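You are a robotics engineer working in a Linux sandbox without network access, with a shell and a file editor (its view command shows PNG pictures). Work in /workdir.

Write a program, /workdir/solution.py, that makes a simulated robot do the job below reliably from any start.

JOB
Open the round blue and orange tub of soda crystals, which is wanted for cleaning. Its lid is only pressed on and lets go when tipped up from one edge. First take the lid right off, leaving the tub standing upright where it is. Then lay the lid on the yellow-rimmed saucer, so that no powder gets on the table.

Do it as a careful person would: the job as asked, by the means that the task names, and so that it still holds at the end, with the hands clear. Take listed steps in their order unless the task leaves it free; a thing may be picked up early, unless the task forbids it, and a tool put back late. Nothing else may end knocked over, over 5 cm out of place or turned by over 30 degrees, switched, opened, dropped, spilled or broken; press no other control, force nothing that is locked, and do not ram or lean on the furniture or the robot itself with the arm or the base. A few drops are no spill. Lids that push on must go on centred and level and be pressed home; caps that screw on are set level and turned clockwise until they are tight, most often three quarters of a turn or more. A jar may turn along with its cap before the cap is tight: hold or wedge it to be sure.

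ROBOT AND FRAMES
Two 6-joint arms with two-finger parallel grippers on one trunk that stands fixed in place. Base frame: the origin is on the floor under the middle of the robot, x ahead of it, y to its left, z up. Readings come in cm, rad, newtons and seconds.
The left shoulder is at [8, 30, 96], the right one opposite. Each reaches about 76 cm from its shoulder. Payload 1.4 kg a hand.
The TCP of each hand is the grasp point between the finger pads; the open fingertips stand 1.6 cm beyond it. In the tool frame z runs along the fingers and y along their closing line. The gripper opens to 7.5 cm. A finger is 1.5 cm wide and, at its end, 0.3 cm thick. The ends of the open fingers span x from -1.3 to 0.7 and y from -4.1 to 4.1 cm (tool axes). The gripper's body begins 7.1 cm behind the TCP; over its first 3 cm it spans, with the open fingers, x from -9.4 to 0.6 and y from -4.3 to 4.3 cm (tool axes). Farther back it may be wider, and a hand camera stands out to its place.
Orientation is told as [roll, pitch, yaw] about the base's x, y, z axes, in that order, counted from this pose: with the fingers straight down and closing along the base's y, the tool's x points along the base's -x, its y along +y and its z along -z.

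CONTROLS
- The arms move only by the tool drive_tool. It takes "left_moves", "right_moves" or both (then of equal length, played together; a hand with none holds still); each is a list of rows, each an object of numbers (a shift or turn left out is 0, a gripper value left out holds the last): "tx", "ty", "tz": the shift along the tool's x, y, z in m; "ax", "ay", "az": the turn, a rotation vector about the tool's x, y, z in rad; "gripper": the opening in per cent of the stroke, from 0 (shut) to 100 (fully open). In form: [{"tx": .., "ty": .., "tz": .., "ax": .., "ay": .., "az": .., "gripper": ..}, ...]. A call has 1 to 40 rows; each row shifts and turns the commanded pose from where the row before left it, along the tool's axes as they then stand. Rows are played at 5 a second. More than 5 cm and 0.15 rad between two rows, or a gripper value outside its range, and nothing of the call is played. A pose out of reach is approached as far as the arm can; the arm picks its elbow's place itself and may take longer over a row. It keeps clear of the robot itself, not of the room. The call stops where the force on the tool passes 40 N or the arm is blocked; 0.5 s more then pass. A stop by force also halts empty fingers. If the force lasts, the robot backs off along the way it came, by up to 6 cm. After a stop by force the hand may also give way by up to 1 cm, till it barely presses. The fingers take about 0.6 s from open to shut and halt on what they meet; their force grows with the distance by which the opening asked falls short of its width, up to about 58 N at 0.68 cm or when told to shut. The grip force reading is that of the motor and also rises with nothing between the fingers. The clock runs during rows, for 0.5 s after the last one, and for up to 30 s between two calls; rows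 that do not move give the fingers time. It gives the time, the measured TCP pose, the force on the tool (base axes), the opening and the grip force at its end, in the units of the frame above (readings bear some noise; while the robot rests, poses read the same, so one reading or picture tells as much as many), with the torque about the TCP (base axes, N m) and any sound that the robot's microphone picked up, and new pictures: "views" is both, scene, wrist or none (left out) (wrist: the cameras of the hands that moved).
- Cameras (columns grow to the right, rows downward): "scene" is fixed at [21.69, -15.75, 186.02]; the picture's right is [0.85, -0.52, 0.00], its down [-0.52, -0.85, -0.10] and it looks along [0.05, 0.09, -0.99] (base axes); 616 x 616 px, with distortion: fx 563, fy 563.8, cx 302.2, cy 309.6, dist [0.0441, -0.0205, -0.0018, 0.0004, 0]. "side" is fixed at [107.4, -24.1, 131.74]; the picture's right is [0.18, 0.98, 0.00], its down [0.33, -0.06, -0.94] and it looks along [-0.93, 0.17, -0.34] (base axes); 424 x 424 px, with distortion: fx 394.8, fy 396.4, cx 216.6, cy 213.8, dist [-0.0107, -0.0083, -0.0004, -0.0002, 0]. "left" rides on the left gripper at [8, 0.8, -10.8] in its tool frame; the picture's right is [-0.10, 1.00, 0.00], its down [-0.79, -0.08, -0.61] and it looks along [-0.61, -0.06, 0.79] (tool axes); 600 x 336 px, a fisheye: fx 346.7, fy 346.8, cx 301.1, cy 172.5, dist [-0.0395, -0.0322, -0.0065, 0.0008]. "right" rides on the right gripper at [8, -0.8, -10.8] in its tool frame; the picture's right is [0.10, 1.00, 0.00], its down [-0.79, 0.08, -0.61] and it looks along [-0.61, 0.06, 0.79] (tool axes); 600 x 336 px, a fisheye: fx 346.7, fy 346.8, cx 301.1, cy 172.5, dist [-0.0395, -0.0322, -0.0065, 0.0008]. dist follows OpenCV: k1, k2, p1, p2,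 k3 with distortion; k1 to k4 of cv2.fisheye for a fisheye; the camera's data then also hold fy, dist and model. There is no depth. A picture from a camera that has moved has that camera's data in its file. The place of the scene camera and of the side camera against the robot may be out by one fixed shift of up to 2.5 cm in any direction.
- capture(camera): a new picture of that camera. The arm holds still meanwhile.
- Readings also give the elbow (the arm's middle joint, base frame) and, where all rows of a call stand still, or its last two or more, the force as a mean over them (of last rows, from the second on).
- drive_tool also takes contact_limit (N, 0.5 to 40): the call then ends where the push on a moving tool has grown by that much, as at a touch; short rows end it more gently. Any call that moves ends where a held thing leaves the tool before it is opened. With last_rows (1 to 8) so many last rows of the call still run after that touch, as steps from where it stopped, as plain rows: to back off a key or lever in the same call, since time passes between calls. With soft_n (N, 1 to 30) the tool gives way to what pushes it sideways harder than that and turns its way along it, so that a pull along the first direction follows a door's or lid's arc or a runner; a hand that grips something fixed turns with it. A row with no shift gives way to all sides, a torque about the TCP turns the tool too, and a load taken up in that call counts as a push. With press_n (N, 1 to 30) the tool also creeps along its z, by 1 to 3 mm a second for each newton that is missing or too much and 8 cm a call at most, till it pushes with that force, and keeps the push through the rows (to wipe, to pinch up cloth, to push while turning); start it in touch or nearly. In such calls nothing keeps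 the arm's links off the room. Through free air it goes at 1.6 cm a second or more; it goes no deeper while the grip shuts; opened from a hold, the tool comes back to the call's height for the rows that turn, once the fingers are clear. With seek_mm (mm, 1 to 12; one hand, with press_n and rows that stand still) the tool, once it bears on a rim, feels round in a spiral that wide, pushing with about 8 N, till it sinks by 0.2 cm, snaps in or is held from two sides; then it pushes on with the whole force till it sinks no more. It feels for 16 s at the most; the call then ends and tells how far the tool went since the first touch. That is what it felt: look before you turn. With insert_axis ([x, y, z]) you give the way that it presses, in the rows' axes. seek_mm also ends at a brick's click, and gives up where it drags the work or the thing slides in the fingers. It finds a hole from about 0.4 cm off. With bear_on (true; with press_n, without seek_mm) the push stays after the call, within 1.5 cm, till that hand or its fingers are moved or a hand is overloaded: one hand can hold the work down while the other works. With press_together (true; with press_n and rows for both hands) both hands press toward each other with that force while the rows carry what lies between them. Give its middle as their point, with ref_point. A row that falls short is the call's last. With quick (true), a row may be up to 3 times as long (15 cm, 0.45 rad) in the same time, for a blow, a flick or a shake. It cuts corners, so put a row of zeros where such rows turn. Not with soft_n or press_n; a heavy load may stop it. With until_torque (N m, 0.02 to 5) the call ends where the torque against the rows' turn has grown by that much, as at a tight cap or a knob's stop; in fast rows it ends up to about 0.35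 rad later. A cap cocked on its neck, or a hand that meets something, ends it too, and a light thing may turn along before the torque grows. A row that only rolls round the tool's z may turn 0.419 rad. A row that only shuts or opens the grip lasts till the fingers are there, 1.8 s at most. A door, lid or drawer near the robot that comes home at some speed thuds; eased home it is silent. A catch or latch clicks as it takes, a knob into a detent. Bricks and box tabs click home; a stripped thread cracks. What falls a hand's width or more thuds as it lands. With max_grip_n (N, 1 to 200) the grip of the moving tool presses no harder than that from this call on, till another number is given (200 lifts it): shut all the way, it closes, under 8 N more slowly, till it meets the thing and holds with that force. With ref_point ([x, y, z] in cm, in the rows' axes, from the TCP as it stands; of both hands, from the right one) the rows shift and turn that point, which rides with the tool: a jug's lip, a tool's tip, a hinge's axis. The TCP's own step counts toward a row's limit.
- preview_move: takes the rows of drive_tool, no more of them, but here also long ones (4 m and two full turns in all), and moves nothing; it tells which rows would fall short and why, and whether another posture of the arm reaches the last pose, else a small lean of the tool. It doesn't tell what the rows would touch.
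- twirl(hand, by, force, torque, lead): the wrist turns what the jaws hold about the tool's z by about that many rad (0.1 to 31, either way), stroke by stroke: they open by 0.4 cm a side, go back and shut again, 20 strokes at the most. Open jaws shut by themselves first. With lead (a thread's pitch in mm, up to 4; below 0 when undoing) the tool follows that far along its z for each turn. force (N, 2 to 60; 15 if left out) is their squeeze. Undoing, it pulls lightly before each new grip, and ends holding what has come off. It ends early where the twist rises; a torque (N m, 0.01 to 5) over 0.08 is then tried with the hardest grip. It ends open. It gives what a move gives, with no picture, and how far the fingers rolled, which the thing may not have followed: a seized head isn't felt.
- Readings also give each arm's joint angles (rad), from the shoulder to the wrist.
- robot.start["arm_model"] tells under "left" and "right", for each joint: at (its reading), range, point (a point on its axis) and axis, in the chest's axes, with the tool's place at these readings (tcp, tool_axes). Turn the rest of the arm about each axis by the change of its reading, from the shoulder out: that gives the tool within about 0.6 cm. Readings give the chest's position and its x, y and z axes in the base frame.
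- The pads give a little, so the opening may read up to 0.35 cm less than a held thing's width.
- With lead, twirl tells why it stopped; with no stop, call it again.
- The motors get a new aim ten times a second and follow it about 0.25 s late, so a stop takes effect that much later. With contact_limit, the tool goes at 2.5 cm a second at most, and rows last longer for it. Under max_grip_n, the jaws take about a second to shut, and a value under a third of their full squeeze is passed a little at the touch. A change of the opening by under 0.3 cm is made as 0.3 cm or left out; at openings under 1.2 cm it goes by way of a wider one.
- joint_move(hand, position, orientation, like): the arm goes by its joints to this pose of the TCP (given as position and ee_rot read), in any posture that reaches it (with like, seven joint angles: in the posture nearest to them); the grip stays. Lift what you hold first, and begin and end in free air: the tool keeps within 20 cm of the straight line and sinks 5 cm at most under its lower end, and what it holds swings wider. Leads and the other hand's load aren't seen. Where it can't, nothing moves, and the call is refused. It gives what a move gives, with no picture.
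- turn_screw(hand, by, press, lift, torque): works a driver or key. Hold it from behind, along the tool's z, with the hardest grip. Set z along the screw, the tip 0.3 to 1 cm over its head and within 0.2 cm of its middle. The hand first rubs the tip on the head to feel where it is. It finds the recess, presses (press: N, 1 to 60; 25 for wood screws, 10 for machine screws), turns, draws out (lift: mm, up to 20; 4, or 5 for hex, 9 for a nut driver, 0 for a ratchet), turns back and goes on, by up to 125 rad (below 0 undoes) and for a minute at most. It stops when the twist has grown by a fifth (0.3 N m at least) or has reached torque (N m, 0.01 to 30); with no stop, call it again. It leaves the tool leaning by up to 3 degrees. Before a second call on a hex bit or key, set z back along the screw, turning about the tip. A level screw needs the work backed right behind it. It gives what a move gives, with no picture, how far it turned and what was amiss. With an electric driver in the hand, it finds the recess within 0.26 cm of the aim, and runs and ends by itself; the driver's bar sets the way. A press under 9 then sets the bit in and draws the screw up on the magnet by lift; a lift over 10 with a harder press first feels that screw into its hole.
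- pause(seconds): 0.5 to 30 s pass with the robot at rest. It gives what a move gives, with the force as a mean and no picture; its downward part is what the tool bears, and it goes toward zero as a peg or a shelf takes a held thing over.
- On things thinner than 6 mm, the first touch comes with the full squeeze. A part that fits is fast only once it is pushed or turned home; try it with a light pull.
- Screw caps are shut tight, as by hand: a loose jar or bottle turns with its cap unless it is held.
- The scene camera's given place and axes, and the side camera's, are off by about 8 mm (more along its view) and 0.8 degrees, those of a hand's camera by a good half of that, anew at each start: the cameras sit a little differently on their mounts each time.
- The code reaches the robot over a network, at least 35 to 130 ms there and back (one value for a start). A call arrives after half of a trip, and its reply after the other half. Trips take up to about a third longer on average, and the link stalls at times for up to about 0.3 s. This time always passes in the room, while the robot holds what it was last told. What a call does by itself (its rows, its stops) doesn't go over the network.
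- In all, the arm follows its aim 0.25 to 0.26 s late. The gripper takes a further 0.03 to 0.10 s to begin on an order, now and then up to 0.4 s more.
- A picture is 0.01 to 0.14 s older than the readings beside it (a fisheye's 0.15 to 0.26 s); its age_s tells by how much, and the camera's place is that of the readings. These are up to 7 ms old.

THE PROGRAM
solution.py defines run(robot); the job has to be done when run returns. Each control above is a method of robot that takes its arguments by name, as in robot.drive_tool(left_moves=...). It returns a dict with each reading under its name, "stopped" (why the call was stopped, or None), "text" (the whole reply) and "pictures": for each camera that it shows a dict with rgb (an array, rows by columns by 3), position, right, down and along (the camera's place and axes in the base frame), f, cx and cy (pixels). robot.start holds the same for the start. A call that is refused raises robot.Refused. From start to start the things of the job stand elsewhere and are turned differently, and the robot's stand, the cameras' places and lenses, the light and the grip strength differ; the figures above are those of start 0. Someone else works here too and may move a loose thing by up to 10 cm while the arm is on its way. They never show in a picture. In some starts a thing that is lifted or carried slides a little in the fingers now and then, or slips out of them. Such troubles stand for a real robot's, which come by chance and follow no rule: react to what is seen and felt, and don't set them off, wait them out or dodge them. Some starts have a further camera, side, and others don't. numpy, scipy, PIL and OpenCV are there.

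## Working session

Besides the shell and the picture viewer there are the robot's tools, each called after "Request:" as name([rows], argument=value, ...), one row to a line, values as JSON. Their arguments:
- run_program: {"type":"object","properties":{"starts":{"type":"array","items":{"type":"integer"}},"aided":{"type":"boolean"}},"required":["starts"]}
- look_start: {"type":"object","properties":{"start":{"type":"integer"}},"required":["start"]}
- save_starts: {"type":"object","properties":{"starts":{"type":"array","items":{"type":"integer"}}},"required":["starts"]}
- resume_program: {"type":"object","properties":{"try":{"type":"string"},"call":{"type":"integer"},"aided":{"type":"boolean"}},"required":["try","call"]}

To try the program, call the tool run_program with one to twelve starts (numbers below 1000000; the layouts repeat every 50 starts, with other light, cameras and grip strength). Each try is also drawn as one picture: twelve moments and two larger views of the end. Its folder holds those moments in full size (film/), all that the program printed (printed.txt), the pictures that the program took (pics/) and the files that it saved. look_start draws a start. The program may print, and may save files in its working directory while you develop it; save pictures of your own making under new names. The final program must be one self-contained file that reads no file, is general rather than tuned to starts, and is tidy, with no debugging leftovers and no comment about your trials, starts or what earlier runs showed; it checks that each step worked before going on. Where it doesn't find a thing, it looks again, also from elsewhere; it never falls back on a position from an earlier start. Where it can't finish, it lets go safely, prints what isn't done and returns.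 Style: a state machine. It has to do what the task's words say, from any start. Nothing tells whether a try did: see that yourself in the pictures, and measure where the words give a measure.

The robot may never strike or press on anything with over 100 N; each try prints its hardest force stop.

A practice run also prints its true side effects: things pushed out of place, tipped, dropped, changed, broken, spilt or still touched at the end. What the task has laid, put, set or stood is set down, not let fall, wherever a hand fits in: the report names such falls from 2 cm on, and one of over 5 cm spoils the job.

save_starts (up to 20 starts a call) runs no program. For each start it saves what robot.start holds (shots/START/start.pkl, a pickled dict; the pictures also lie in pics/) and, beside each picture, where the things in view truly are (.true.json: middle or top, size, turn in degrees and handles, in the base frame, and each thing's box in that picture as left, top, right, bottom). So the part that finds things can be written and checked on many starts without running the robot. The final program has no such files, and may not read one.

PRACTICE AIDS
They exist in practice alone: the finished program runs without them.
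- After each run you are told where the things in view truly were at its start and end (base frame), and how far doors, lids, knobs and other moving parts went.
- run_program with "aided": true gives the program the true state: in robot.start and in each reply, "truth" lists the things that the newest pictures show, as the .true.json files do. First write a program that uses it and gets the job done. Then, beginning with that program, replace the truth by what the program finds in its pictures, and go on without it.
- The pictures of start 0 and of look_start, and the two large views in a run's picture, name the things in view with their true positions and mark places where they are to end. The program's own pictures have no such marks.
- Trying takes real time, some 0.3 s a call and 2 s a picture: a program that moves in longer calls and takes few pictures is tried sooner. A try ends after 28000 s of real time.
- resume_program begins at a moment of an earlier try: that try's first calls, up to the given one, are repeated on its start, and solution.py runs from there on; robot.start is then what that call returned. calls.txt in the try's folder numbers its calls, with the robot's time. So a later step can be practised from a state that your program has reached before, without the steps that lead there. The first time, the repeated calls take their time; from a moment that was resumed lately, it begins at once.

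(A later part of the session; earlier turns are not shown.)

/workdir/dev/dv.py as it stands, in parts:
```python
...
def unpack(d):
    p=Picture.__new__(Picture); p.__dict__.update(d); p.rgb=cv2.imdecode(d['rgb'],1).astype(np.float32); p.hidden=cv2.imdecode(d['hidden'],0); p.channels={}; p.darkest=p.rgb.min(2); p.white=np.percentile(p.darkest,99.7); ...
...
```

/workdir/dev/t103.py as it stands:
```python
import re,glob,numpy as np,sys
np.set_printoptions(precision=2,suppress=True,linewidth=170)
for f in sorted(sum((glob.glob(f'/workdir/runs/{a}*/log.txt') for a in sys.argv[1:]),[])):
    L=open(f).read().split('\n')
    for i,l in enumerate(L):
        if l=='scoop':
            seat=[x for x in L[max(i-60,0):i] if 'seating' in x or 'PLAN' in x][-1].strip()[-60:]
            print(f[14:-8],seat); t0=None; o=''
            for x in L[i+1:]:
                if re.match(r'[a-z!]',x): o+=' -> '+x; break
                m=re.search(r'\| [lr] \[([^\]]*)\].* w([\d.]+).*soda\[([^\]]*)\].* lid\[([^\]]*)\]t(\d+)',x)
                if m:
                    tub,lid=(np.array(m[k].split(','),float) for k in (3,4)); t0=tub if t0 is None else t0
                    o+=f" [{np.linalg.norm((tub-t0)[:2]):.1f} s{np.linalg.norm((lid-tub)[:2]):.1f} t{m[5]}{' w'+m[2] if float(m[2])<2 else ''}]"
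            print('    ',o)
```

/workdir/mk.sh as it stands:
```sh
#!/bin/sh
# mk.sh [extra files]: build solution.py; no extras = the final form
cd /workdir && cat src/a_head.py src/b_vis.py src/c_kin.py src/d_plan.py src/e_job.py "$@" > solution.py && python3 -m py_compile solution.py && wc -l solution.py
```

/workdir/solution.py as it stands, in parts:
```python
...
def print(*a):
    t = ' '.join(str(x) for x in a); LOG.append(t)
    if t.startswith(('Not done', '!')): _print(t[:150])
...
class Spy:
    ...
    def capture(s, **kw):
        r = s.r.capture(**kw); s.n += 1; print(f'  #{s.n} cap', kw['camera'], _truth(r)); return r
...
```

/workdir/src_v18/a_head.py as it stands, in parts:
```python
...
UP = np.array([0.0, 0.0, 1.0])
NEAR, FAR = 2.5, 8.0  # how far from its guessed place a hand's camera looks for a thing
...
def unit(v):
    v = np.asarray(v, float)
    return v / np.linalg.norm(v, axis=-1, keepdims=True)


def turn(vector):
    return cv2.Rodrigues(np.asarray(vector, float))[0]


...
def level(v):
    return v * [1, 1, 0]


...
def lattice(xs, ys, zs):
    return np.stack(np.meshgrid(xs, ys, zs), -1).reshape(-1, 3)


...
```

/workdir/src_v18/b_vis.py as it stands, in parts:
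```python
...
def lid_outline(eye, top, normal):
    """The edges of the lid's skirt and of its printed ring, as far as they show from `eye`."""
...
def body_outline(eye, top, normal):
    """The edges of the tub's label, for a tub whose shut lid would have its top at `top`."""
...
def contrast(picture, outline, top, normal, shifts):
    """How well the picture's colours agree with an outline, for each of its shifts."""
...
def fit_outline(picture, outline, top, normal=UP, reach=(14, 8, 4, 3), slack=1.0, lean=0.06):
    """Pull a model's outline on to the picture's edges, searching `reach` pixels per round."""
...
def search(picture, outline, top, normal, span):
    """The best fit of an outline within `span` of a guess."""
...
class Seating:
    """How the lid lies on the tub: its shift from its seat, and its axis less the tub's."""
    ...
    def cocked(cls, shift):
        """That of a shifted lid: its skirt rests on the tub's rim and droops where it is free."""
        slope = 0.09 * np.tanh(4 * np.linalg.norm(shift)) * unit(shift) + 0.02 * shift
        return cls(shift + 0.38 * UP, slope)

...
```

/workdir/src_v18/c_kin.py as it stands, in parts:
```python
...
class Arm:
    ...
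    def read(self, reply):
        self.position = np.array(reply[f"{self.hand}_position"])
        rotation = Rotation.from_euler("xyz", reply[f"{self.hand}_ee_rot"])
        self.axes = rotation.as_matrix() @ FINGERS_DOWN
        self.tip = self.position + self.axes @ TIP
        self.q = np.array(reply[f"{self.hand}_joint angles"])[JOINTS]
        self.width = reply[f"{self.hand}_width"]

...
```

```bash
cd /workdir && python3 dev/t103.py 06 | cut -c1-210 | tail -44
```

```text
063_start2071 seating [1.05 0.   0.38] [6.36 0.   0.  ]
      [0.0 s0.5 t5] [0.0 s0.5 t5] [0.0 s0.5 t5] [0.0 s0.5 t5] [0.0 s0.5 t5] [0.0 s0.6 t6] [0.0 s2.4 t8] [0.0 s2.4 t8] [0.3 s2.5 t9] [0.3 s2.7 t11 w0.86] -> draw
063_start2110  -60 dip 2 s-1.00 off[-1.92  2.03  0.49] [ 0.48 -1.69  0.38]
      [0.0 s1.2 t7] [0.0 s1.2 t7] [0.4 s1.1 t7] [0.4 s1.1 t7] [0.4 s1.1 t7] [0.4 s1.1 t7] [0.4 s1.8 t7] [0.4 s1.9 t7] [0.5 s2.0 t7] [0.5 s2.1 t10 w0.88] -> draw
063_start2137 seating [-0.   -1.05  0.38] [-0.   -6.36 -0.  ]
      [0.0 s1.0 t6] [0.0 s1.0 t6] [0.0 s1.0 t6] [0.0 s2.3 t7] [0.0 s2.4 t8] [0.4 s2.4 t8] [0.4 s2.6 t9 w0.88] -> draw
063_start2165 0 hd 30 dip 2 s-1.00 off[-0.36 -1.41  0.81] [2.41 2.17 0.38]
      [0.0 s2.8 t8] [0.0 s2.8 t8] [0.0 s2.8 t8] [0.0 s2.8 t8] [0.0 s2.8 t8] [0.0 s2.8 t8] [0.0 s2.8 t11] [0.0 s2.7 t8] [0.7 s2.9 t10] [0.8 s3.0 t10 w0.86] -> draw
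064_start2233 seating [0.1  0.17 0.38] [1.83 3.16 0.  ]
      [0.0 s0.4 t5] [0.0 s0.4 t5] [0.0 s0.4 t5] [1.8 s0.6 t3] [1.9 s0.6 t5] [3.6 s0.6 t5] [3.9 s0.6 t2 w0.00] -> ! scoop: the fingers missed the lid's rim
064_start2253 seating [1.05 0.   0.38] [6.36 0.   0.  ]
      [0.0 s0.6 t5] [0.0 s0.6 t5] [1.3 s0.6 t4] [1.4 s0.6 t5] [3.0 s0.5 t4] [3.0 s0.7 t6 w0.86] -> draw
064_start2271 seating [ 0.52 -0.3   0.38] [ 4.99 -2.88  0.  ]
      [0.0 s0.4 t5] [0.0 s0.4 t5] [0.0 s0.4 t5] [0.0 s2.5 t8] [0.0 s2.6 t8] [0.2 s2.7 t8] [0.2 s2.9 t8 w0.93] -> draw
064_start2289 seating [ 0.52 -0.3   0.38] [ 4.99 -2.88  0.  ]
      [0.0 s0.5 t5] [0.0 s0.5 t5] [0.0 s0.5 t5] [0.0 s0.5 t5] [0.3 s0.5 t5] [2.9 s0.6 t1] [3.1 s0.5 t5] [4.4 s0.6 t5] [4.9 s0.1 t2 w0.99] -> draw
064_start2306 seating [1.05 0.   0.38] [6.36 0.   0.  ]
      [0.0 s0.9 t6] [0.0 s0.9 t6] [0.0 s2.2 t7] [0.0 s2.2 t8] [0.0 s3.1 t8] [0.0 s3.2 t12 w0.84] -> draw
064_start2346  hd 0 dip 2 s1.00 off[-1.73 -0.18  2.99] [ 1.44 -0.24  0.38]
      [0.0 s1.3 t6] [0.0 s1.3 t6] [0.0 s1.8 t7] [0.0 s2.0 t7] [0.3 s1.8 t7] [0.3 s2.0 t10 w0.88] -> draw
064_start2354  -75 dip 2 s-1.00 off[ 1.11 -0.96  0.52] [ 0.24 -3.07  0.38]
      [0.0 s2.7 t8] [0.1 s2.6 t8] -> ! scoop: the tub and its lid are not where they were
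064_start2354 -105 dip 2 s-1.00 off[ 1.01 -1.32 -0.15] [ 0.24 -3.3   0.38]
      [0.0 s2.7 t8] [0.0 s2.7 t8] -> ! scoop: the tub and its lid are not where they were
064_start2354  -90 dip 2 s-1.00 off[ 1.05 -0.6   0.78] [ 0.24 -3.54  0.38]
      [0.0 s2.8 t8] [0.0 s2.8 t8] [0.0 s2.8 t8] [0.0 s2.8 t8] [0.2 s2.8 t8] [0.2 s2.8 t8] [0.2 s2.8 t8] [0.2 s2.8 t8] [0.2 s2.8 t8] [0.4 s2.9 t8] [0.5 s2.9 t10 w0.90] -> draw
064_start2396  hd 0 dip 2 s1.00 off[-1.66  0.49  2.66] [ 2.89 -0.48  0.38]
      [0.0 s2.7 t8] [0.0 s2.7 t8] -> ! scoop: the tub and its lid are not where they were
064_start2396 hd 15 dip 2 s1.00 off[-1.79  0.61  2.65] [ 3.13 -0.48  0.38]
      [0.0 s2.7 t8] -> ! scoop: the tub and its lid are not where they were
064_start2396 d -30 dip 2 s1.00 off[-1.79  0.15  2.39] [ 3.13 -0.48  0.38]
      [0.0 s2.6 t8] [0.0 s2.6 t8] [0.0 s2.6 t8] [0.0 s2.6 t8] [0.0 s2.6 t8] [0.0 s3.0 t9] [0.0 s3.1 t9] [0.3 s3.4 t11] [0.3 s3.7 t10 w0.90] -> draw
```

```bash
cd /workdir && cat > dev/peek.py <<'E'
import numpy as np
from scipy.spatial.transform import Rotation
def run(robot):
    s = robot.start
    r = robot.capture(camera='scene')
    t = r.get('truth'); t = t.get('things', t) if isinstance(t, dict) else t
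    print([(x['name'][:4], x['centre'], x['tilt']) for x in t if x['name'][:3] in ('sod', 'lid')], 'arm_model' in s, s.get('stopped'))
    for h in ('right',):
        R = Rotation.from_euler('xyz', s[h + '_ee_rot']).as_matrix() @ np.diag([-1., 1, -1])
        print(h, (np.array(s[h + '_position']) + R @ [-0.15, 0, 1.55]).round(2), R[:, 2].round(2), s[h + '_width'])
    robot.capture(camera='right')
E
cp dev/peek.py solution.py
```

```text
(no output)
```

Request:
resume_program(try="069_start5008", call=48, aided=true)

```text
start 5008: the program ran to its end; ended at 72 s after 2 calls; force stops 0; side effects: none; picture: runs/071_start5008/film.png
truly, at the start (base frame, cm): soda crystals tub middle [52.5, -17.9, 94.0], turned -50.0 degrees; lid middle [52.5, -17.9, 99.2], turned -50.0 degrees; saucer middle [38.8, 21.9, 89.5], turned -80.0 degrees; monitor power button middle [40.8, -76.6, 103.6], slid to -0.0 (shut 0.0, open 0.2); round stool seat middle [9.0, -51.0, 64.3], turned to -0.0 degrees (shut -1350.0, open 4050.0)
truly, at the end (base frame, cm): soda crystals tub middle [53.5, -18.0, 94.0], turned -52.0 degrees; lid middle [55.1, -18.2, 99.6], turned -53.0 degrees; saucer middle [38.8, 21.9, 89.5], turned -80.0 degrees; ramekin middle [65.0, -32.8, 90.9], turned -90.0 degrees
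truly, parts that move: monitor power button slides from 0 (shut) to 2 (open) mm: -0 at the start, -0 to -0 on the way, -0 at the end; round stool seat turns from -1350 (shut) to 4050 (open) degrees: -0 at the start, -0 to -0 on the way, -0 at the end
[('soda', [53.5, -18.0, 94.0], 0), ('lid', [55.1, -18.2, 99.6], 7)] True stopped in row 5 (right hand): the held thing left the tool; the commanded pose is now the measured one
right [ 48.33 -17.09 102.69] [ 0.99 -0.13 -0.06] 0.0
```

Request:
resume_program(try="069_start5008", call=67, aided=true)

```text
start 5008: the program ran to its end; ended at 104 s after 2 calls; force stops 0; side effects: none; picture: runs/072_start5008/film.png
truly, at the start (base frame, cm): soda crystals tub middle [52.5, -17.9, 94.0], turned -50.0 degrees; lid middle [52.5, -17.9, 99.2], turned -50.0 degrees; saucer middle [38.8, 21.9, 89.5], turned -80.0 degrees; monitor power button middle [40.8, -76.6, 103.6], slid to -0.0 (shut 0.0, open 0.2); round stool seat middle [9.0, -51.0, 64.3], turned to -0.0 degrees (shut -1350.0, open 4050.0)
truly, at the end (base frame, cm): soda crystals tub middle [53.5, -18.0, 94.0], turned -52.0 degrees; lid middle [55.1, -18.2, 99.6], turned -53.0 degrees; saucer middle [38.8, 21.9, 89.5], turned -80.0 degrees; ramekin middle [65.0, -32.8, 90.9], turned -90.0 degrees
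truly, parts that move: monitor power button slides from 0 (shut) to 2 (open) mm: -0 at the start, -0 to -0 on the way, -0 at the end; round stool seat turns from -1350 (shut) to 4050 (open) degrees: -0 at the start, -0 to -0 on the way, -0 at the end
[('soda', [53.5, -18.0, 94.0], 0), ('lid', [55.1, -18.2, 99.6], 7)] True None
right [ 48.23 -18.44 101.74] [ 0.97  0.12 -0.22] 3.0
```

```bash
cd /workdir && ./mk.sh; cat > dev/t109.py <<'E'
import re,glob,numpy as np,sys
rows=[]
for f in sorted(glob.glob('/workdir/runs/0[4-7]*/log.txt')):
    if f.split('/')[-2]<'047': continue
    L=open(f).read().split('\n')
    for i,l in enumerate(L):
        if l!='free': continue
        def par(x):
            m=re.search(r'\| ([lr]) \[([^\]]*)\] e\[([^\]]*)\] w([\d.]+).*soda\[([^\]]*)\].* lid\[([^\]]*)\]t(\d+)',x)
            return m and dict(h=m[1],tip=np.array(m[2].split(),float),w=float(m[4]),tub=np.array(m[5].split(','),float),lid=np.array(m[6].split(','),float),t=int(m[7]))
        pre=[par(x) for x in L[i-4:i] if par(x)]
        if not pre: continue
        j=i+1; fr=[]
        while j<len(L) and not re.match('[a-z!]',L[j]): fr+= [par(L[j])] if par(L[j]) else []; j+=1
        if j>=len(L) or L[j]!='draw' or not fr: continue
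        j+=1; dr=[]
        while j<len(L) and not re.match('[a-z!]',L[j]): dr+= [par(L[j])] if par(L[j]) else []; j+=1
        if not dr or 'inj' in L[j]: continue
        plan=[x for x in L[:i] if 'PLAN' in x][-1]; m=re.search(r'(left|right) in (-?\d+) hd \S+ dip \S+ s(\S+)',plan)
        s0=np.linalg.norm((pre[-1]['lid']-pre[-1]['tub'])[:2])
        if s0>0.45: continue
        ah=np.array([np.cos(np.radians(int(m[2]))),np.sin(np.radians(int(m[2])))])
        rows.append(dict(f=f.split('/')[-2],h=m[1][0],az=int(m[2]),side=m[3],s=(pre[-1]['lid']-pre[-1]['tub'])[:2]@ah,w0=pre[-1]['w'],t0=pre[-1]['t'],w1=fr[-1]['w'],t1=fr[-1]['t'],n=len(fr),w2=dr[0]['w'],t2=dr[0]['t'],z2=dr[0]['lid'][2],end=L[j][:30]))
print(len(rows))
for k in('w0','w1','w2','t0','t1','t2','z2','s'): print(k,np.percentile([r[k] for r in rows],[0,2,10,50,90,98,100]).round(2))
for h in 'lr':
  for sd in('1.00','-1.00'):
    X=[r for r in rows if r['h']==h and r['side']==sd]; print(h,sd,len(X),'t2',np.percentile([r['t2'] for r in X],[10,50,90]),'w2',np.percentile([r['w2'] for r in X],[10,50,90]).round(2))
for r in sorted(rows,key=lambda r:(r['end']=='regrip',-r['t2']))[:22]: print(*[f'{k}={v:.2f}' if isinstance(v,float) else f'{k}={v}' for k,v in r.items()])
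E
python3 dev/t109.py
```

```text
1530 solution.py
140
w0 [0.83 0.84 0.84 0.86 0.9  0.9  0.96]
w1 [0.83 0.84 0.84 0.86 0.89 0.9  0.9 ]
w2 [0.   0.65 0.84 0.86 0.89 0.9  0.9 ]
t0 [0.   0.   1.   3.   5.   5.22 6.  ]
t1 [0.   0.   1.   2.   4.   5.22 8.  ]
t2 [ 0.    0.    1.    2.    5.    9.44 15.  ]
z2 [ 99.4  100.85 102.39 102.9  103.2  103.32 103.9 ]
s [-0.32 -0.3  -0.06  0.    0.09  0.1   0.11]
l 1.00 23 t2 [1. 2. 3.] w2 [0.84 0.86 0.89]
l -1.00 43 t2 [1. 2. 5.] w2 [0.85 0.87 0.89]
r 1.00 52 t2 [0. 2. 5.] w2 [0.84 0.86 0.88]
r -1.00 22 t2 [1.  2.  3.9] w2 [0.84 0.86 0.89]
f=052_start364 h=r az=-7 side=-1.00 s=0.00 w0=0.87 t0=4 w1=0.87 t1=3 n=1 w2=0.00 t2=9 z2=99.40 end=! draw: stopped in row 5 (righ
f=059_start94 h=r az=38 side=1.00 s=0.08 w0=0.89 t0=5 w1=0.89 t1=5 n=1 w2=0.00 t2=7 z2=99.60 end=! draw: stopped in row 5 (righ
f=062_start821 h=r az=-15 side=-1.00 s=0.07 w0=0.86 t0=3 w1=0.86 t1=3 n=2 w2=0.00 t2=7 z2=99.60 end=! draw: stopped in row 4 (righ
f=048_start53 h=l az=-68 side=1.00 s=-0.06 w0=0.89 t0=4 w1=0.89 t1=3 n=2 w2=0.89 t2=15 z2=101.30 end=regrip
f=063_start2004 h=l az=-75 side=-1.00 s=0.00 w0=0.87 t0=5 w1=0.87 t1=4 n=1 w2=0.87 t2=14 z2=101.20 end=regrip
f=065_start3046 h=r az=-15 side=1.00 s=0.10 w0=0.85 t0=3 w1=0.85 t1=2 n=2 w2=0.85 t2=11 z2=101.70 end=regrip
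f=048_start52 h=r az=-30 side=1.00 s=0.00 w0=0.86 t0=2 w1=0.86 t1=8 n=2 w2=0.86 t2=9 z2=101.60 end=regrip
f=050_start227 h=l az=-75 side=-1.00 s=0.00 w0=0.86 t0=2 w1=0.86 t1=8 n=2 w2=0.86 t2=8 z2=101.90 end=regrip
f=068_start4553 h=l az=-45 side=-1.00 s=0.00 w0=0.88 t0=4 w1=0.88 t1=6 n=2 w2=0.88 t2=7 z2=101.90 end=regrip
f=065_start3028 h=r az=45 side=1.00 s=0.07 w0=0.87 t0=4 w1=0.87 t1=4 n=1 w2=0.87 t2=6 z2=102.20 end=regrip
f=049_start102 h=r az=-30 side=1.00 s=0.09 w0=0.86 t0=4 w1=0.86 t1=4 n=2 w2=0.86 t2=5 z2=102.40 end=regrip
f=052_start430 h=l az=-90 side=-1.00 s=0.10 w0=0.89 t0=5 w1=0.89 t1=5 n=2 w2=0.89 t2=5 z2=103.20 end=regrip
f=054_start507 h=l az=-82 side=1.00 s=0.01 w0=0.87 t0=6 w1=0.87 t1=5 n=2 w2=0.87 t2=5 z2=103.00 end=regrip
f=055_start559 h=r az=38 side=1.00 s=0.06 w0=0.90 t0=6 w1=0.90 t1=5 n=1 w2=0.90 t2=5 z2=103.10 end=regrip
f=067_start2202 h=l az=-53 side=-1.00 s=0.00 w0=0.90 t0=5 w1=0.90 t1=4 n=2 w2=0.90 t2=5 z2=103.10 end=regrip
f=068_start2202 h=l az=-38 side=-1.00 s=0.00 w0=0.88 t0=5 w1=0.88 t1=5 n=2 w2=0.88 t2=5 z2=103.10 end=regrip
f=068_start4502 h=r az=-30 side=1.00 s=0.09 w0=0.90 t0=5 w1=0.88 t1=5 n=2 w2=0.88 t2=5 z2=103.20 end=regrip
f=068_start4504 h=l az=-90 side=-1.00 s=0.00 w0=0.89 t0=5 w1=0.89 t1=4 n=2 w2=0.89 t2=5 z2=103.10 end=regrip
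f=048_start103 h=r az=-23 side=-1.00 s=0.09 w0=0.86 t0=5 w1=0.86 t1=5 n=2 w2=0.86 t2=4 z2=103.10 end=regrip
f=050_start131 h=r az=-23 side=1.00 s=0.00 w0=0.88 t0=4 w1=0.88 t1=4 n=2 w2=0.88 t2=4 z2=102.90 end=regrip
f=050_start183 h=r az=53 side=1.00 s=0.00 w0=0.88 t0=4 w1=0.88 t1=4 n=1 w2=0.88 t2=4 z2=103.40 end=regrip
f=065_start2202 h=l az=-53 side=-1.00 s=0.00 w0=0.90 t0=5 w1=0.90 t1=4 n=2 w2=0.90 t2=4 z2=103.30 end=regrip
```

```bash
cd /workdir; sed -n '/^Mark\|^class Mark/,/^class Seating/p' src/b_vis.py | head -150; cat dev/dv.py | head -30
```

```text
import pickle,json,time,glob,sys,os
for f in ('a_head','b_vis','c_kin'): exec(open(f'/workdir/src/{f}.py').read())
np.set_printoptions(precision=2,suppress=True,linewidth=170)
def load_pic(path):
    d=json.load(open(path[:-4]+'.json')); d['rgb']=cv2.imread(path)[:,:,::-1]; return d
def draw(p,outline,top,normal,scale=1.5,col=(0,255,0),im=None):
    if im is None:
        im=p.rgb[:,:,::-1].copy(); im[p.hidden>0]=im[p.hidden>0]*0.7+[60,0,60]
        im=cv2.resize(im.astype(np.uint8),None,fx=scale,fy=scale,interpolation=cv2.INTER_CUBIC)
    for pts,_,_,keep,_ in outline(p.position,top,normal):
        for u in p.project(pts[keep]): cv2.circle(im,tuple(np.round((u+.5)*scale-.5).astype(int)),1,col,-1)
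    return im
def grid(ims,n,out='/workdir/v/a.png'):
    H=max(i.shape[0] for i in ims); W=max(i.shape[1] for i in ims)
    ims=[np.pad(i,((0,H-i.shape[0]),(0,W-i.shape[1]),(0,0))) for i in ims]
    while len(ims)%n: ims.append(ims[0]*0)
    cv2.imwrite(out,np.vstack([np.hstack(ims[k:k+n]) for k in range(0,len(ims),n)]))

def unpack(d):
    p=Picture.__new__(Picture); p.__dict__.update(d); p.rgb=cv2.imdecode(d['rgb'],1).astype(np.float32); p.hidden=cv2.imdecode(d['hidden'],0); p.channels={}; p.darkest=p.rgb.min(2); p.white=np.percentile(p.darkest,99.7); return p
def load_fits(run):
    a,_,b=str(run).partition("_"); return pickle.load(open(glob.glob(f"/workdir/runs/{int(a):03d}_start{b or chr(42)}/fits.pkl")[0],"rb"))
```

```bash
cd /workdir && sed -n '/^def lid_outline/,/^class Seating/p' src/b_vis.py | head -150; sed -n '/^def body_shift/,$p' src/b_vis.py
```

```text
def lid_outline(eye, top, normal):
    """The edges of the lid's skirt and of its printed ring, as far as they show from `eye`."""
    facing, above = spokes(normal, 90) @ (eye - top), (eye - top) @ normal
    near, far = facing > LID_RADIUS + 1, facing < LID_RADIUS - 1
    upper = far & (above > 1.2) | near & (above < 0.2)
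    depths, ring = np.linspace(0.2, 0.7, 4), top - RING_DEPTH * normal
    ring_shows = np.full(90, above > max(4, 0.27 * facing.max()))
    return [circle_edge(top - LID_HEIGHT * normal, LID_RADIUS, normal, near, (0, 1), YELLOW),
            circle_edge(top, LID_RADIUS, normal, upper, (0, -1), YELLOW),
            circle_edge(ring, RING_OUTER, normal, ring_shows, (-1, 0), YELLOW),
            circle_edge(ring, RING_INNER, normal, ring_shows, (1, 0), YELLOW),
            *upright_edges(eye, top, normal, depths, np.full(4, LID_RADIUS), YELLOW, 1)]


def body_outline(eye, top, normal):
    """The edges of the tub's label, for a tub whose shut lid would have its top at `top`."""
    facing, above = spokes(normal, 90) @ (eye - top), (eye - top) @ normal
    near = facing > LID_RADIUS + 1.5
    depths = np.linspace(2.2 + 0.08 * max(above, 0), 9.8, 22)
    return [circle_edge(top - LABEL_TOP * normal, wall_radius(LABEL_TOP), normal,
                        near & (above < 0.45 * facing - 3), (0, 1), RED),
            circle_edge(top - LABEL_BOTTOM * normal, wall_radius(LABEL_BOTTOM), normal, near,
                        (0, -1), RED),
            *upright_edges(eye, top, normal, depths, wall_radius(depths), REDDISH, -1)]


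def saucer_outline(eye, top, normal):
    return [circle_edge(top, SAUCER_RADIUS, normal, np.ones(90, bool), (1, 0), GREEN)]


def contrast(picture, outline, top, normal, shifts):
    """How well the picture's colours agree with an outline, for each of its shifts."""
    total = np.zeros(len(shifts))
    for points, _, inward, keep, colour in outline(picture.position, top, normal):
        if keep.any():
            some = np.flatnonzero(keep)[::keep.sum() // 12 + 1]
            inner, outer = (picture.project(points[some] + side * inward[some] + shifts[:, None])
                            for side in (0.35, -0.35))
            image = picture.channel(colour)
            step = sample(image, inner, 0) - sample(image, outer, 0)
            agreement = np.tanh(step / 40) * (picture.shows(inner) & picture.shows(outer))
            total += agreement.mean(1) * keep.sum() ** 0.25
    return total


def candidates(picture, outline, top, normal, span):
    """The few places within `span` of a guess where an outline suits the picture best."""
    along = unit(top - picture.position)
    across = np.arange(-span, span + 0.01, 0.4)
    shifts = lattice(across, across, across[1::3]) @ np.vstack([spokes(along, 4)[:2], along])
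    scores = contrast(picture, outline, top, normal, shifts)
    for _ in range(4):
        shift = shifts[scores.argmax()]
        scores[np.linalg.norm(shifts - shift, axis=1) < 2] = -np.inf
        yield top + shift


def fit_outline(picture, outline, top, normal=UP, reach=(14, 8, 4, 3), slack=1.0, lean=0.06):
    """Pull a model's outline on to the picture's edges, searching `reach` pixels per round."""
    tilts = spokes(normal, 4)[:2]
    state = np.r_[top, 0.0, 0.0]

    def edges(x):
        return outline(picture.position, x[:3], unit(normal + x[3:] @ tilts))

    for span in reach:
        steps = np.arange(-span - 1.5, span + 1.51, 0.5)
        normals, hits, usable, visible = [], [], [], 0
        for points, tangents, inward, keep, colour in edges(state):
            pixels = picture.project(points)
            along = unit(picture.project(points + 0.02 * tangents) - pixels + 1e-9)
            out = along[:, ::-1] * [1, -1]
            inner = picture.project(points + 0.02 * inward) - pixels
            out *= np.where((out * inner).sum(1) > 0, -1, 1)[:, None]
            probes = pixels[:, None] + out[:, None] * steps[:, None]
            profile = sample(picture.channel(colour), probes)
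            drop, offsets = profile[:, :-4] - profile[:, 4:], steps[2:-2]
            at = (drop * (1 - 0.4 * np.abs(offsets) / span))[:, 1:-1].argmax(1) + 1
            before, peak, after = (drop[np.arange(len(at)), at + k] for k in (-1, 0, 1))
            fine = np.clip(0.25 * (before - after) / np.minimum(before - 2 * peak + after, -1e-6),
                           -0.5, 0.5)
            hit = pixels + out * (offsets[at] + fine)[:, None]
            keep = keep & picture.shows(pixels)
            glare = (peak <= 10) & (sample(picture.darkest, pixels) > 0.9 * picture.white)
            visible += keep @ np.where(glare, 0.3, 1.0)
            normals.append(out)
            hits.append(hit)
            usable.append(keep & picture.shows(hit) & (peak > 10))
        usable = np.concatenate(usable)
        if usable.sum() < 15:
            return Fit(state[:3], normal, 0, 0.0)
        normals, hits = np.vstack(normals)[usable], np.vstack(hits)[usable]

        def misfit(x):
            points = np.vstack([edge[0] for edge in edges(x)])[usable]
            return np.r_[((picture.project(points) - hits) * normals).sum(1),
                         (x[:3] - top) / slack, x[3:] / lean]

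        result = least_squares(misfit, state, loss="cauchy", f_scale=max(0.7, span / 4),
                               x_scale=[1, 1, 1, 0.1, 0.1], max_nfev=12)
        state = result.x
    found = int((np.abs(result.fun[:-5]) < 1.5).sum())
    return Fit(state[:3], unit(normal + state[3:] @ tilts), found, found / visible)


def search(picture, outline, top, normal, span):
    """The best fit of an outline within `span` of a guess."""
    fits = [fit_outline(picture, outline, top, normal)] if span <= NEAR else []
    places = candidates(picture, outline, top, normal, span)
    while len(fits) < 4 and not any(fit.share > 0.8 and fit.found > 30 for fit in fits):
        fits.append(fit_outline(picture, outline, next(places), normal))
    return max(fits, key=Fit.merit)


class Seating:
def body_shift(picture, top, normal, way):
    """How far the tub's body has moved along this way from its given place."""
    grid = lattice(np.arange(-1.0, 4.0, 0.3), [-0.4, 0, 0.4], np.linspace(-0.5, 0.5, 5))
    shifts = grid @ [way, np.cross(UP, way), UP]
    return grid[contrast(picture, body_outline, top, normal, shifts).argmax(), 0]


def finger_match(picture, position, axes, width, shifts):
    """How well the fingers' outline lies on edges if the camera is shifted so (tool axes)."""
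    steps = np.diff(FINGER, axis=0)
    counts = np.ceil(np.linalg.norm(steps, axis=1) * 1.5 + 1).astype(int)
    points = np.vstack([a + np.outer((np.arange(n) + 0.5) / n, step)
                        for a, step, n in zip(FINGER, steps, counts)]) + [0, width / 2, 0]
    points, tangents = (np.vstack([v, v * [1, -1, 1]]) @ axes.T
                        for v in (points, np.repeat(unit(steps), counts, axis=0)))
    points = points + position
    along = unit(picture.project(points + 0.02 * tangents) - picture.project(points))
    pixels = picture.project(points - (shifts @ axes.T)[:, None])
    edge = 0.0
    for colour in (RED, GREEN):
        gy, gx = np.gradient(cv2.GaussianBlur(np.sqrt(picture.channel(colour)), (0, 0), 0.8))
        edge += np.abs(sample(gx, pixels) * along[:, 1] - sample(gy, pixels) * along[:, 0])
    return (edge / (edge + 0.6)).mean(1)
```

```bash
cd /workdir && cat > dev/t110.py <<'E'
exec(open('/workdir/dev/dv.py').read())
# collect the looks at askew lids
out=[]
for f in sorted(glob.glob('/workdir/runs/0[5-9]*/fits.pkl')):
    if f.split('/')[-2]<'053': continue
    try: F=pickle.load(open(f,'rb'))
    except Exception as e: continue
    by={}
    for x in F:
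        if x['seat'] and np.linalg.norm(x['seat'][0][:2])>1.3 and not x['kw']: by.setdefault(x['n'],[]).append(x)
    for n,X in by.items():
        T=X[0]['truth']
        if 'lid' not in T or T['lid']['centre'][2]<99 or T['lid']['tilt']>20: continue
        s=level(np.array(T['lid']['centre'])-T['soda crystals tub']['centre'])
        b=max(X,key=lambda x:x['fit'][2]*x['fit'][3])
        out.append(dict(run=f.split('/')[-2],n=n,pic=X[0]['pic'],guess=X[0]['top'],normal=X[0]['normal'],seat=X[0]['seat'][0],true=s,tilt=T['lid']['tilt'],z=T['lid']['centre'][2],fit=b['fit']))
pickle.dump(out,open('/workdir/dev/askew.pkl','wb')); print(len(out))
E
python3 dev/t110.py
cat > dev/t111.py <<'E'
exec(open('/workdir/dev/dv.py').read())
from multiprocessing import Pool
D=pickle.load(open('/workdir/dev/askew.pkl','rb'))
def joint(seat):
    return lambda eye,top,normal: lid_outline(eye,top,unit(normal+seat.slope))+body_outline(eye,top-seat.shift,normal)
def job(d):
    p=unpack(d['pic']); true=Seating.cocked(d['true'])
    ref=search(p,joint(true),d['fit'][0],d['normal'],NEAR)
    view=d['fit'][0]-p.position; a=unit(level(view)); ax=np.array([a,np.cross(UP,a),UP])
    return f"{d['run'][:3]}_{d['run'][9:]:5s} #{d['n']:3d} up{-view[2]:4.0f} s{ax[:2]@d['true']} t{d['tilt']} est{ax[:2]@(d['seat']-d['true'])} ref {ref.found} {ref.share:.2f} | lid {d['fit'][2]} {d['fit'][3]:.2f} err{ax@(d['fit'][0]-ref.top)}"
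if __name__=='__main__':
    np.set_printoptions(precision=1)
    with Pool(2) as P: print('\n'.join(P.map(job,D,1)))
E
OMP_NUM_THREADS=1 timeout 550 python3 dev/t111.py > /tmp/t111.txt; wc -l /tmp/t111.txt; awk 'NR%2' /tmp/t111.txt | sed -E 's/ +/ /g' | head -60
```

```text
93
93 /tmp/t111.txt
053_262 # 85 up 15 s[-3.1 1.6] t9 est[ 0.4 -0.1] ref 342 0.96 | lid 275 1.00 err[-0.1 0. 0.1]
053_262 # 89 up -0 s[-2.6 2.3] t9 est[ 0.3 -0.2] ref 108 0.80 | lid 63 1.00 err[-0.1 0.1 -0. ]
053_283 # 78 up 15 s[-3. -1.8] t9 est[0.3 0.2] ref 323 0.92 | lid 274 0.99 err[-0.2 -0. 0.1]
053_283 # 82 up -1 s[-3.4 -0.9] t9 est[0.4 0.1] ref 118 0.76 | lid 67 0.77 err[ 1.4 0.5 -0.5]
053_283 # 86 up -1 s[-3.3 -1.2] t9 est[0.4 0.1] ref 131 0.75 | lid 72 0.82 err[ 1.1 -0.4 -0. ]
053_356 # 85 up 11 s[-1.7 -1.6] t8 est[0.2 0.4] ref 243 0.71 | lid 178 0.84 err[ 0. -0. -0.]
053_356 # 93 up 0 s[-1.7 -1.7] t1 est[0.2 0.4] ref 75 0.61 | lid 19 0.47 err[ 0.4 -0.5 -0.9]
053_364 # 65 up 12 s[-3. -0.8] t8 est[ 0.1 -0. ] ref 320 0.92 | lid 265 1.00 err[-0.3 0. 0.1]
053_374 # 63 up 10 s[-2.5 1.3] t8 est[ 0.3 -0.2] ref 313 0.96 | lid 261 1.00 err[-0.3 -0. 0.1]
053_374 # 67 up -2 s[-2.5 1.3] t8 est[ 0.3 -0.2] ref 117 0.79 | lid 75 1.00 err[-0.3 -0. -0. ]
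053_375 # 94 up 11 s[-2.5 1.5] t8 est[0.4 0. ] ref 299 0.93 | lid 259 1.00 err[-0.1 -0. 0.1]
059_94 # 58 up 11 s[-0.2 1.9] t7 est[0.2 0.3] ref 316 0.91 | lid 273 0.99 err[ 0. 0. -0.]
059_94 # 62 up -3 s[-0.3 1.9] t7 est[0.2 0.3] ref 96 0.74 | lid 61 1.00 err[-0.3 -0.1 -0.1]
059_94 # 70 up -2 s[0. 1.5] t1 est[-0. 0.7] ref 66 0.65 | lid 32 0.91 err[-0.1 -0. 0.3]
061_810 # 69 up 12 s[ 0.2 -1. ] t6 est[ 0.2 -0.3] ref 329 0.92 | lid 272 0.99 err[ 0. -0. -0.]
061_810 # 72 up 0 s[ 0.2 -1. ] t6 est[ 0.1 -0.3] ref 116 0.87 | lid 60 0.98 err[-0.4 0.1 -0.1]
061_822 # 63 up 11 s[-0.2 -1.5] t7 est[ 0.1 -0.5] ref 330 0.93 | lid 274 1.00 err[ 0. -0. -0.]
061_822 # 67 up -1 s[-0.5 -1.5] t7 est[ 0. -0.5] ref 111 0.90 | lid 55 1.00 err[-0.3 0.1 -0.1]
061_822 # 73 up -1 s[-0.5 -1.4] t0 est[ 0.3 -0.6] ref 54 0.67 | lid 29 1.00 err[-0.4 0.1 0.2]
061_833 # 63 up 10 s[-2.6 2.7] t9 est[-0.3 0.5] ref 286 0.80 | lid 272 0.99 err[-0.1 0. 0. ]
062_824 # 63 up 13 s[-0.1 -1.1] t6 est[ 0.3 -0.6] ref 335 0.94 | lid 268 0.97 err[-0.1 -0. 0. ]
062_824 # 67 up -1 s[-0.3 -1.1] t6 est[ 0.1 -0.7] ref 126 0.89 | lid 58 0.88 err[-0.5 0.1 -0.1]
062_824 # 73 up -0 s[-0.4 -1.1] t1 est[ 0.3 -0.6] ref 89 0.70 | lid 46 0.96 err[-0.3 -0. 0.3]
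063_2110 # 65 up 11 s[ 0.9 -0.8] t7 est[ 0.5 -0.2] ref 334 0.94 | lid 262 0.95 err[ 0.2 -0. -0.1]
063_2110 # 69 up 3 s[ 0.9 -0.8] t7 est[ 0.5 -0.2] ref 134 0.85 | lid 73 0.90 err[ 0.5 0. -0.1]
063_2165 # 66 up 12 s[ 2.5 -0.3] t8 est[ 0.7 -0.3] ref 323 0.92 | lid 260 0.94 err[ 0.2 -0. -0.1]
063_2165 # 70 up 5 s[ 2.7 -0.4] t8 est[ 0.5 -0.2] ref 124 0.91 | lid 68 0.99 err[ 0.4 0.1 -0.1]
064_2233 # 87 up 14 s[0.3 0.5] t3 est[3.3 2.1] ref 306 0.88 | lid 264 0.98 err[ 0.2 0. -0.1]
064_2233 # 91 up 14 s[-0.4 0.4] t3 est[-1.2 3.7] ref 296 0.83 | lid 275 1.00 err[-0.1 0. 0. ]
064_2233 # 95 up -1 s[-0.5 0.4] t3 est[-1.6 3.6] ref 63 0.59 | lid 35 1.00 err[-0. 0.3 -0. ]
064_2346 # 68 up 11 s[1.3 0. ] t6 est[0.2 0.2] ref 338 0.96 | lid 265 0.97 err[ 0.1 0. -0. ]
064_2354 # 66 up 10 s[ 2.1 -1.5] t8 est[ 0.5 -0.2] ref 298 0.89 | lid 241 0.94 err[ 0.1 0. -0. ]
064_2354 # 70 up -1 s[ 2.2 -1.4] t8 est[ 0.5 -0.2] ref 114 0.95 | lid 53 0.98 err[-0.3 -0.1 -0.1]
064_2354 # 81 up 13 s[ 2.5 -0.6] t8 est[ 0.7 -0. ] ref 307 0.90 | lid 244 0.93 err[ 0.2 0. -0.1]
064_2354 # 85 up -1 s[ 2.6 -0.1] t8 est[0.7 0.1] ref 101 0.89 | lid 52 0.95 err[-0.4 -0.1 -0. ]
064_2354 # 96 up 8 s[ 1.6 -2.2] t8 est[ 0.7 -0.5] ref 134 0.84 | lid 79 0.99 err[ 0.3 -0. -0.1]
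064_2354 #100 up -1 s[ 2.6 -1. ] t8 est[0.8 0.1] ref 111 0.94 | lid 54 0.98 err[-0.5 -0.1 -0.1]
064_2354 #106 up -1 s[ 2.6 -1. ] t8 est[0.8 0.1] ref 108 0.92 | lid 52 0.98 err[-0.8 -0.2 -0.1]
064_2396 # 67 up 13 s[2.6 0.3] t8 est[0.3 0.2] ref 332 0.93 | lid 253 0.92 err[ 0.2 -0. -0.1]
064_2396 # 71 up 4 s[2.6 0.4] t8 est[0.2 0.2] ref 121 0.88 | lid 63 0.86 err[ 0.3 -0.1 -0.1]
064_2396 # 81 up 9 s[ 2.7 -0.3] t8 est[0.5 0.2] ref 111 0.78 | lid 82 0.99 err[ 0.3 -0.1 -0.1]
064_2396 # 85 up -1 s[ 2.7 -0.3] t8 est[0.5 0.2] ref 108 0.84 | lid 57 0.90 err[-0.4 0.1 -0.2]
064_2396 # 88 up 3 s[ 2.7 -0.2] t8 est[0.5 0.2] ref 76 0.85 | lid 25 1.00 err[ 0.9 -0.4 -0.2]
064_2396 # 98 up 11 s[2.2 1.5] t8 est[0.3 0.5] ref 146 0.82 | lid 252 0.93 err[ 0.2 0. -0.1]
064_2396 #104 up 4 s[2. 1.6] t8 est[0.3 0.6] ref 122 0.72 | lid 67 0.86 err[ 0.3 -0. -0. ]
065_2202 #130 up 9 s[-2.7 1.8] t9 est[ 0.3 -0.6] ref 282 0.84 | lid 258 0.97 err[-0.2 0. 0.1]
065_2202 #134 up -4 s[-2.7 1.6] t9 est[ 0.3 -0.6] ref 94 0.67 | lid 64 0.91 err[-0.2 0.1 -0. ]
```

```bash
cd /workdir; cat > dev/t112.py <<'E'
exec(open('/workdir/dev/dv.py').read())
from multiprocessing import Pool
D=[d for d in pickle.load(open('/workdir/dev/askew.pkl','rb'))]
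def joint(seat):
    return lambda eye,top,normal: lid_outline(eye,top,unit(normal+seat.slope))+body_outline(eye,top-turn(np.cross(UP,normal))@seat.shift,normal)
def job(d):
    p=unpack(d['pic']); view=d['fit'][0]-p.position
    if -view[2]<7: return None
    t0=time.time()
    normal=d['normal']; lid=search(p,lid_outline,d['guess'],normal,FAR); lean=turn(np.cross(UP,normal))
    line=np.arange(-4.5,4.6,0.25); shifts=lattice(line,line,[0.38])
    s1=level(shifts[contrast(p,body_outline,lid.top,normal,-shifts@lean.T).argmax()])
    # body fit, brought along its ray to the seat's plane
    n2=unit(lid.normal-Seating.cocked(s1+1e-6).slope)
    b=fit_outline(p,body_outline,lid.top-lean@(s1+.38*UP),normal,(8,4,3),slack=0.5,lean=0.03)
    s2=level(turn(np.cross(UP,b.normal)).T@(lid.top-b.top))
    f1=fit_outline(p,joint(Seating.cocked(s1+1e-6)),lid.top,normal); f2=fit_outline(p,joint(Seating.cocked(s2)),lid.top,normal)
    a=unit(level(view)); ax=np.array([a,np.cross(UP,a)])
    return d,ax@d['true'],ax@(s1-d['true']),ax@(s2-d['true']),lid,b,f1,f2,time.time()-t0
if __name__=='__main__':
    np.set_printoptions(precision=1)
    with Pool(2) as P: R=[r for r in P.map(job,D,1) if r]
    for k in(2,3): E=np.array([r[k] for r in R]); print(len(R),'mean',E.mean(0).round(2).tolist(),'sd',E.std(0).round(2).tolist(),'max',abs(E).max(0).round(2).tolist(),'share',np.percentile([r[k+4].share for r in R],[0,10,50]).round(2).tolist())
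    for d,s,e1,e2,lid,b,f1,f2,t in sorted(R,key=lambda r:-abs(r[3]).max())[:12]: print(d['run'],d['n'],s,e1,e2,f'lid {lid.found} {lid.share:.2f} body {b.found} {b.share:.2f} joint {f1.share:.2f} {f2.share:.2f} {t:.1f}s')
E
OMP_NUM_THREADS=1 timeout 550 python3 dev/t112.py
```

```text
45 mean [-0.1, -0.03] sd [0.87, 0.53] max [3.51, 3.17] share [0.7, 0.8, 0.91]
45 mean [-0.19, -0.12] sd [0.67, 0.52] max [2.77, 3.44] share [0.71, 0.8, 0.9]
061_start833 63 [-2.6  2.7] [ 2.8 -3.2] [ 2.8 -3.4] lid 272 0.99 body 33 0.34 joint 0.77 0.77 0.7s
061_start822 63 [-0.2 -1.5] [0.2 0.2] [-2.   0.2] lid 274 1.00 body 52 0.63 joint 0.86 0.76 0.7s
059_start94 60 [-0.2  1.9] [-3.5  0.2] [-1.8 -0.4] lid 275 1.00 body 40 0.50 joint 0.80 0.80 0.7s
061_start833 61 [-3.7 -0.1] [-0.7 -0.1] [-1.3 -0.2] lid 274 1.00 body 55 0.66 joint 0.92 0.85 0.7s
053_start356 83 [-2.   1.3] [-0.5  0.1] [-1.2  0.2] lid 251 0.91 body 73 0.90 joint 0.88 0.80 0.6s
053_start283 78 [-3.  -1.8] [-0.2 -0.4] [-0.7 -0.2] lid 274 0.99 body 54 0.75 joint 0.95 0.95 0.6s
065_start2202 130 [-2.7  1.8] [0.1 0.2] [-0.6  0.1] lid 258 0.97 body 48 0.71 joint 0.91 0.92 0.8s
053_start283 80 [-3.  -1.8] [-0.4 -0.3] [-0.5 -0.2] lid 275 1.00 body 63 0.77 joint 0.94 0.94 0.6s
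064_start2396 96 [2.2 1.5] [-1.2  0.7] [-0.5  0.1] lid 260 0.94 body 31 0.38 joint 0.76 0.80 0.8s
065_start2202 132 [-2.7  1.8] [-0.3 -0.1] [-0.5  0.1] lid 263 0.95 body 52 0.72 joint 0.88 0.89 0.7s
059_start94 58 [-0.2  1.9] [-3.2  0.3] [-0.4 -0.5] lid 273 0.99 body 40 0.57 joint 0.80 0.83 0.7s
062_start824 65 [-0.1 -1.1] [0.2 0.1] [-0.5  0. ] lid 267 0.97 body 72 0.88 joint 0.93 0.92 0.7s
```

```bash
cd /workdir && cat > dev/t113.py <<'E'
exec(open('/workdir/dev/dv.py').read())
from multiprocessing import Pool
A=pickle.load(open('/workdir/dev/askew.pkl','rb'))
up=lambda d:d['pic']['position'][2]-d['fit'][0][2]
D=[b for a,b in zip(A,A[1:]) if a['run']==b['run'] and up(a)>7>up(b) and b['n']-a['n']<=4]
def joint(seat):
    return lambda eye,top,normal: lid_outline(eye,top,unit(normal+seat.slope))+body_outline(eye,top-seat.shift,normal)
def job(d):
    p=unpack(d['pic']); view=d['fit'][0]-p.position; normal,top=d['normal'],d['guess']
    a=unit(level(view)); ax=np.array([a,np.cross(UP,a),UP])
    true=Seating.cocked(d['true']); ref=search(p,joint(true),top,normal,NEAR)
    b=search(p,body_outline,top-d['seat'],normal,NEAR)
    s=Seating.cocked(level(top-b.top)); f=search(p,joint(s),top,normal,NEAR)
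    g=search(p,joint(Seating.cocked(level(d['seat']))),top,normal,NEAR)
    return f"{d['run'][:3]}_{d['run'][9:]:4s} s{ax[:2]@d['true']} ref {ref.share:.2f} guess{ax@(top-ref.top)} | body {b.found} {b.share:.2f} {ax@(b.top-ref.top+true.shift)} ds{ax[:2]@(s.shift-true.shift)} joint {f.share:.2f} b{ax@(f.top-s.shift-ref.top+true.shift)} | plain {g.share:.2f} b{ax@(g.top-d['seat']-ref.top+true.shift)}"
if __name__=='__main__':
    np.set_printoptions(precision=1)
    with Pool(2) as P: print('\n'.join(P.map(job,D,1)))
E
OMP_NUM_THREADS=1 timeout 550 python3 dev/t113.py | sed -E 's/ +/ /g; s/\[ /[/g; s/ \]/]/g'
```

```text
053_262 s[-2.6 2.3] ref 0.80 guess[-0. -0.3 -0.6] | body 57 0.81 [-1.6 0.1 1.] ds[1.6 -0.4] joint 0.67 b[-0.3 -0. 0.] | plain 0.74 b[-0. 0. 0.2]
053_283 s[-3.4 -0.9] ref 0.76 guess[0.2 -0.5 -0.5] | body 62 0.78 [-0.9 -0.2 0.4] ds[1.1 -0.3] joint 0.70 b[0.5 0.2 -0.2] | plain 0.73 b[-0. -0. 0.2]
053_356 s[-1.8 -1.5] ref 0.80 guess[0.1 -0.2 -0.1] | body 54 0.79 [-0.7 -0.2 0.4] ds[0.8 0.] joint 0.79 b[0.4 0.1 -0.2] | plain 0.79 b[0.1 -0.1 0.1]
053_364 s[-3. -0.8] ref 0.83 guess[0.1 -0.1 -0.2] | body 58 0.81 [-0.8 -0.2 0.3] ds[0.9 0.1] joint 0.67 b[-0.1 0. 0.] | plain 0.81 b[-0. 0. 0.2]
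053_374 s[-2.5 1.3] ref 0.79 guess[-0.4 -0. -0.1] | body 59 0.81 [-0.3 0.1 0.2] ds[-0. -0.1] joint 0.78 b[-0. 0. 0.] | plain 0.74 b[-0.1 0. 0.2]
053_375 s[-2.5 1.5] ref 0.80 guess[0.1 -0.1 -0.5] | body 51 0.73 [-0. -0.1 0.] ds[0.1 0.] joint 0.77 b[-0. -0. 0.] | plain 0.68 b[-0.2 0. 0.2]
059_94 s[-0.3 1.9] ref 0.74 guess[0.1 0.1 -0.5] | body 57 0.83 [0.2 0.1 -0.1] ds[-0.1 0.] joint 0.74 b[0.1 -0. -0.] | plain 0.77 b[-0.1 0. 0.2]
061_810 s[0.2 -1.] ref 0.88 guess[0.1 0.1 -0.4] | body 57 0.80 [0.3 0. -0.1] ds[-0.2 0.] joint 0.70 b[-0. 0. 0.] | plain 0.89 b[0.3 0.1 -0.1]
061_822 s[-0.5 -1.5] ref 0.90 guess[0.2 -0.2 -0.4] | body 55 0.83 [0.2 -0. -0.1] ds[-0. -0.2] joint 0.81 b[0. 0. -0.] | plain 0.79 b[0.2 0.1 -0.1]
061_833 s[-2.7 2.6] ref 0.72 guess[-0.5 0.3 -0.5] | body 54 0.75 [-0.5 0.1 0.2] ds[-0.1 0.3] joint 0.76 b[0.1 -0. -0.] | plain 0.75 b[0.1 -0.2 -0.1]
062_824 s[-0.3 -1.1] ref 0.89 guess[0.7 0.4 -0.6] | body 68 0.93 [0.1 0. -0.] ds[0.6 0.4] joint 0.65 b[-0.4 0.1 0.1] | plain 0.70 b[0.1 0.1 -0.1]
063_2110 s[0.9 -0.8] ref 0.95 guess[-0.2 -0.2 -0.4] | body 89 0.94 [0. 0. -0.] ds[-0.2 -0.2] joint 0.82 b[0. 0.1 0.] | plain 0.92 b[-0.3 0. 0.1]
063_2165 s[2.6 -0.2] ref 0.91 guess[-0.5 -0.5 -0.2] | body 77 0.92 [0.2 0.1 -0.1] ds[-0.7 -0.6] joint 0.82 b[-0.1 0. 0.1] | plain 0.81 b[-0.4 0.2 0.2]
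064_2233 s[-0.4 0.4] ref 0.61 guess[0.9 -1.4 -0.2] | body 36 0.47 [3.8 -2.8 1.1] ds[-2.9 1.4] joint 0.49 b[3.5 -1.1 0.1] | plain 0.64 b[1.5 -3.5 -0.1]
064_2346 s[1.3 0.1] ref 0.88 guess[-0.1 0.2 -0.3] | body 66 0.90 [0.2 -0. -0.1] ds[-0.3 0.2] joint 0.89 b[-0. -0. 0.] | plain 0.87 b[-0.2 -0. 0.1]
064_2354 s[2.2 -1.4] ref 0.95 guess[-0.1 0.4 -0.3] | body 58 0.91 [-0.1 0. 0.] ds[-0.1 0.4] joint 0.84 b[0. 0. -0.] | plain 0.91 b[-0.3 0. 0.1]
064_2354 s[2.6 -0.1] ref 0.89 guess[-0.6 0.5 -0.5] | body 48 0.83 [-0.1 -0. 0.] ds[-0.5 0.5] joint 0.78 b[0.2 -0. -0.1] | plain 0.88 b[-0.2 0. 0.1]
064_2354 s[2.6 -1.] ref 0.94 guess[-0.3 0.4 -0.4] | body 57 0.92 [-0.1 -0.1 0.] ds[-0.3 0.5] joint 0.85 b[0.2 -0. -0.1] | plain 0.88 b[-0.2 -0. 0.1]
064_2396 s[2.6 0.4] ref 0.92 guess[-0. 0.1 -0.4] | body 62 0.89 [0.3 -0. -0.1] ds[-0.3 0.1] joint 0.93 b[-0. -0. 0.] | plain 0.91 b[-0.2 -0. 0.1]
064_2396 s[2.7 -0.3] ref 0.84 guess[-0. 0.2 -0.2] | body 60 0.92 [1.1 0. -0.5] ds[-1.1 0.1] joint 0.88 b[0.3 0.1 -0.1] | plain 0.82 b[-0.2 -0. 0.1]
064_2396 s[2. 1.6] ref 0.80 guess[0.2 -0.1 -0.] | body 71 0.74 [-0.2 -0. 0.1] ds[0.4 -0.1] joint 0.84 b[0. -0. -0.] | plain 0.76 b[-0.2 -0.1 0.1]
065_2202 s[-2.7 1.6] ref 0.67 guess[-0.6 0.5 -0.2] | body 52 0.76 [-1.7 0.6 0.6] ds[1.1 -0.] joint 0.58 b[-0.4 -0.1 0.1] | plain 0.57 b[-0.2 0.1 0.1]
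```

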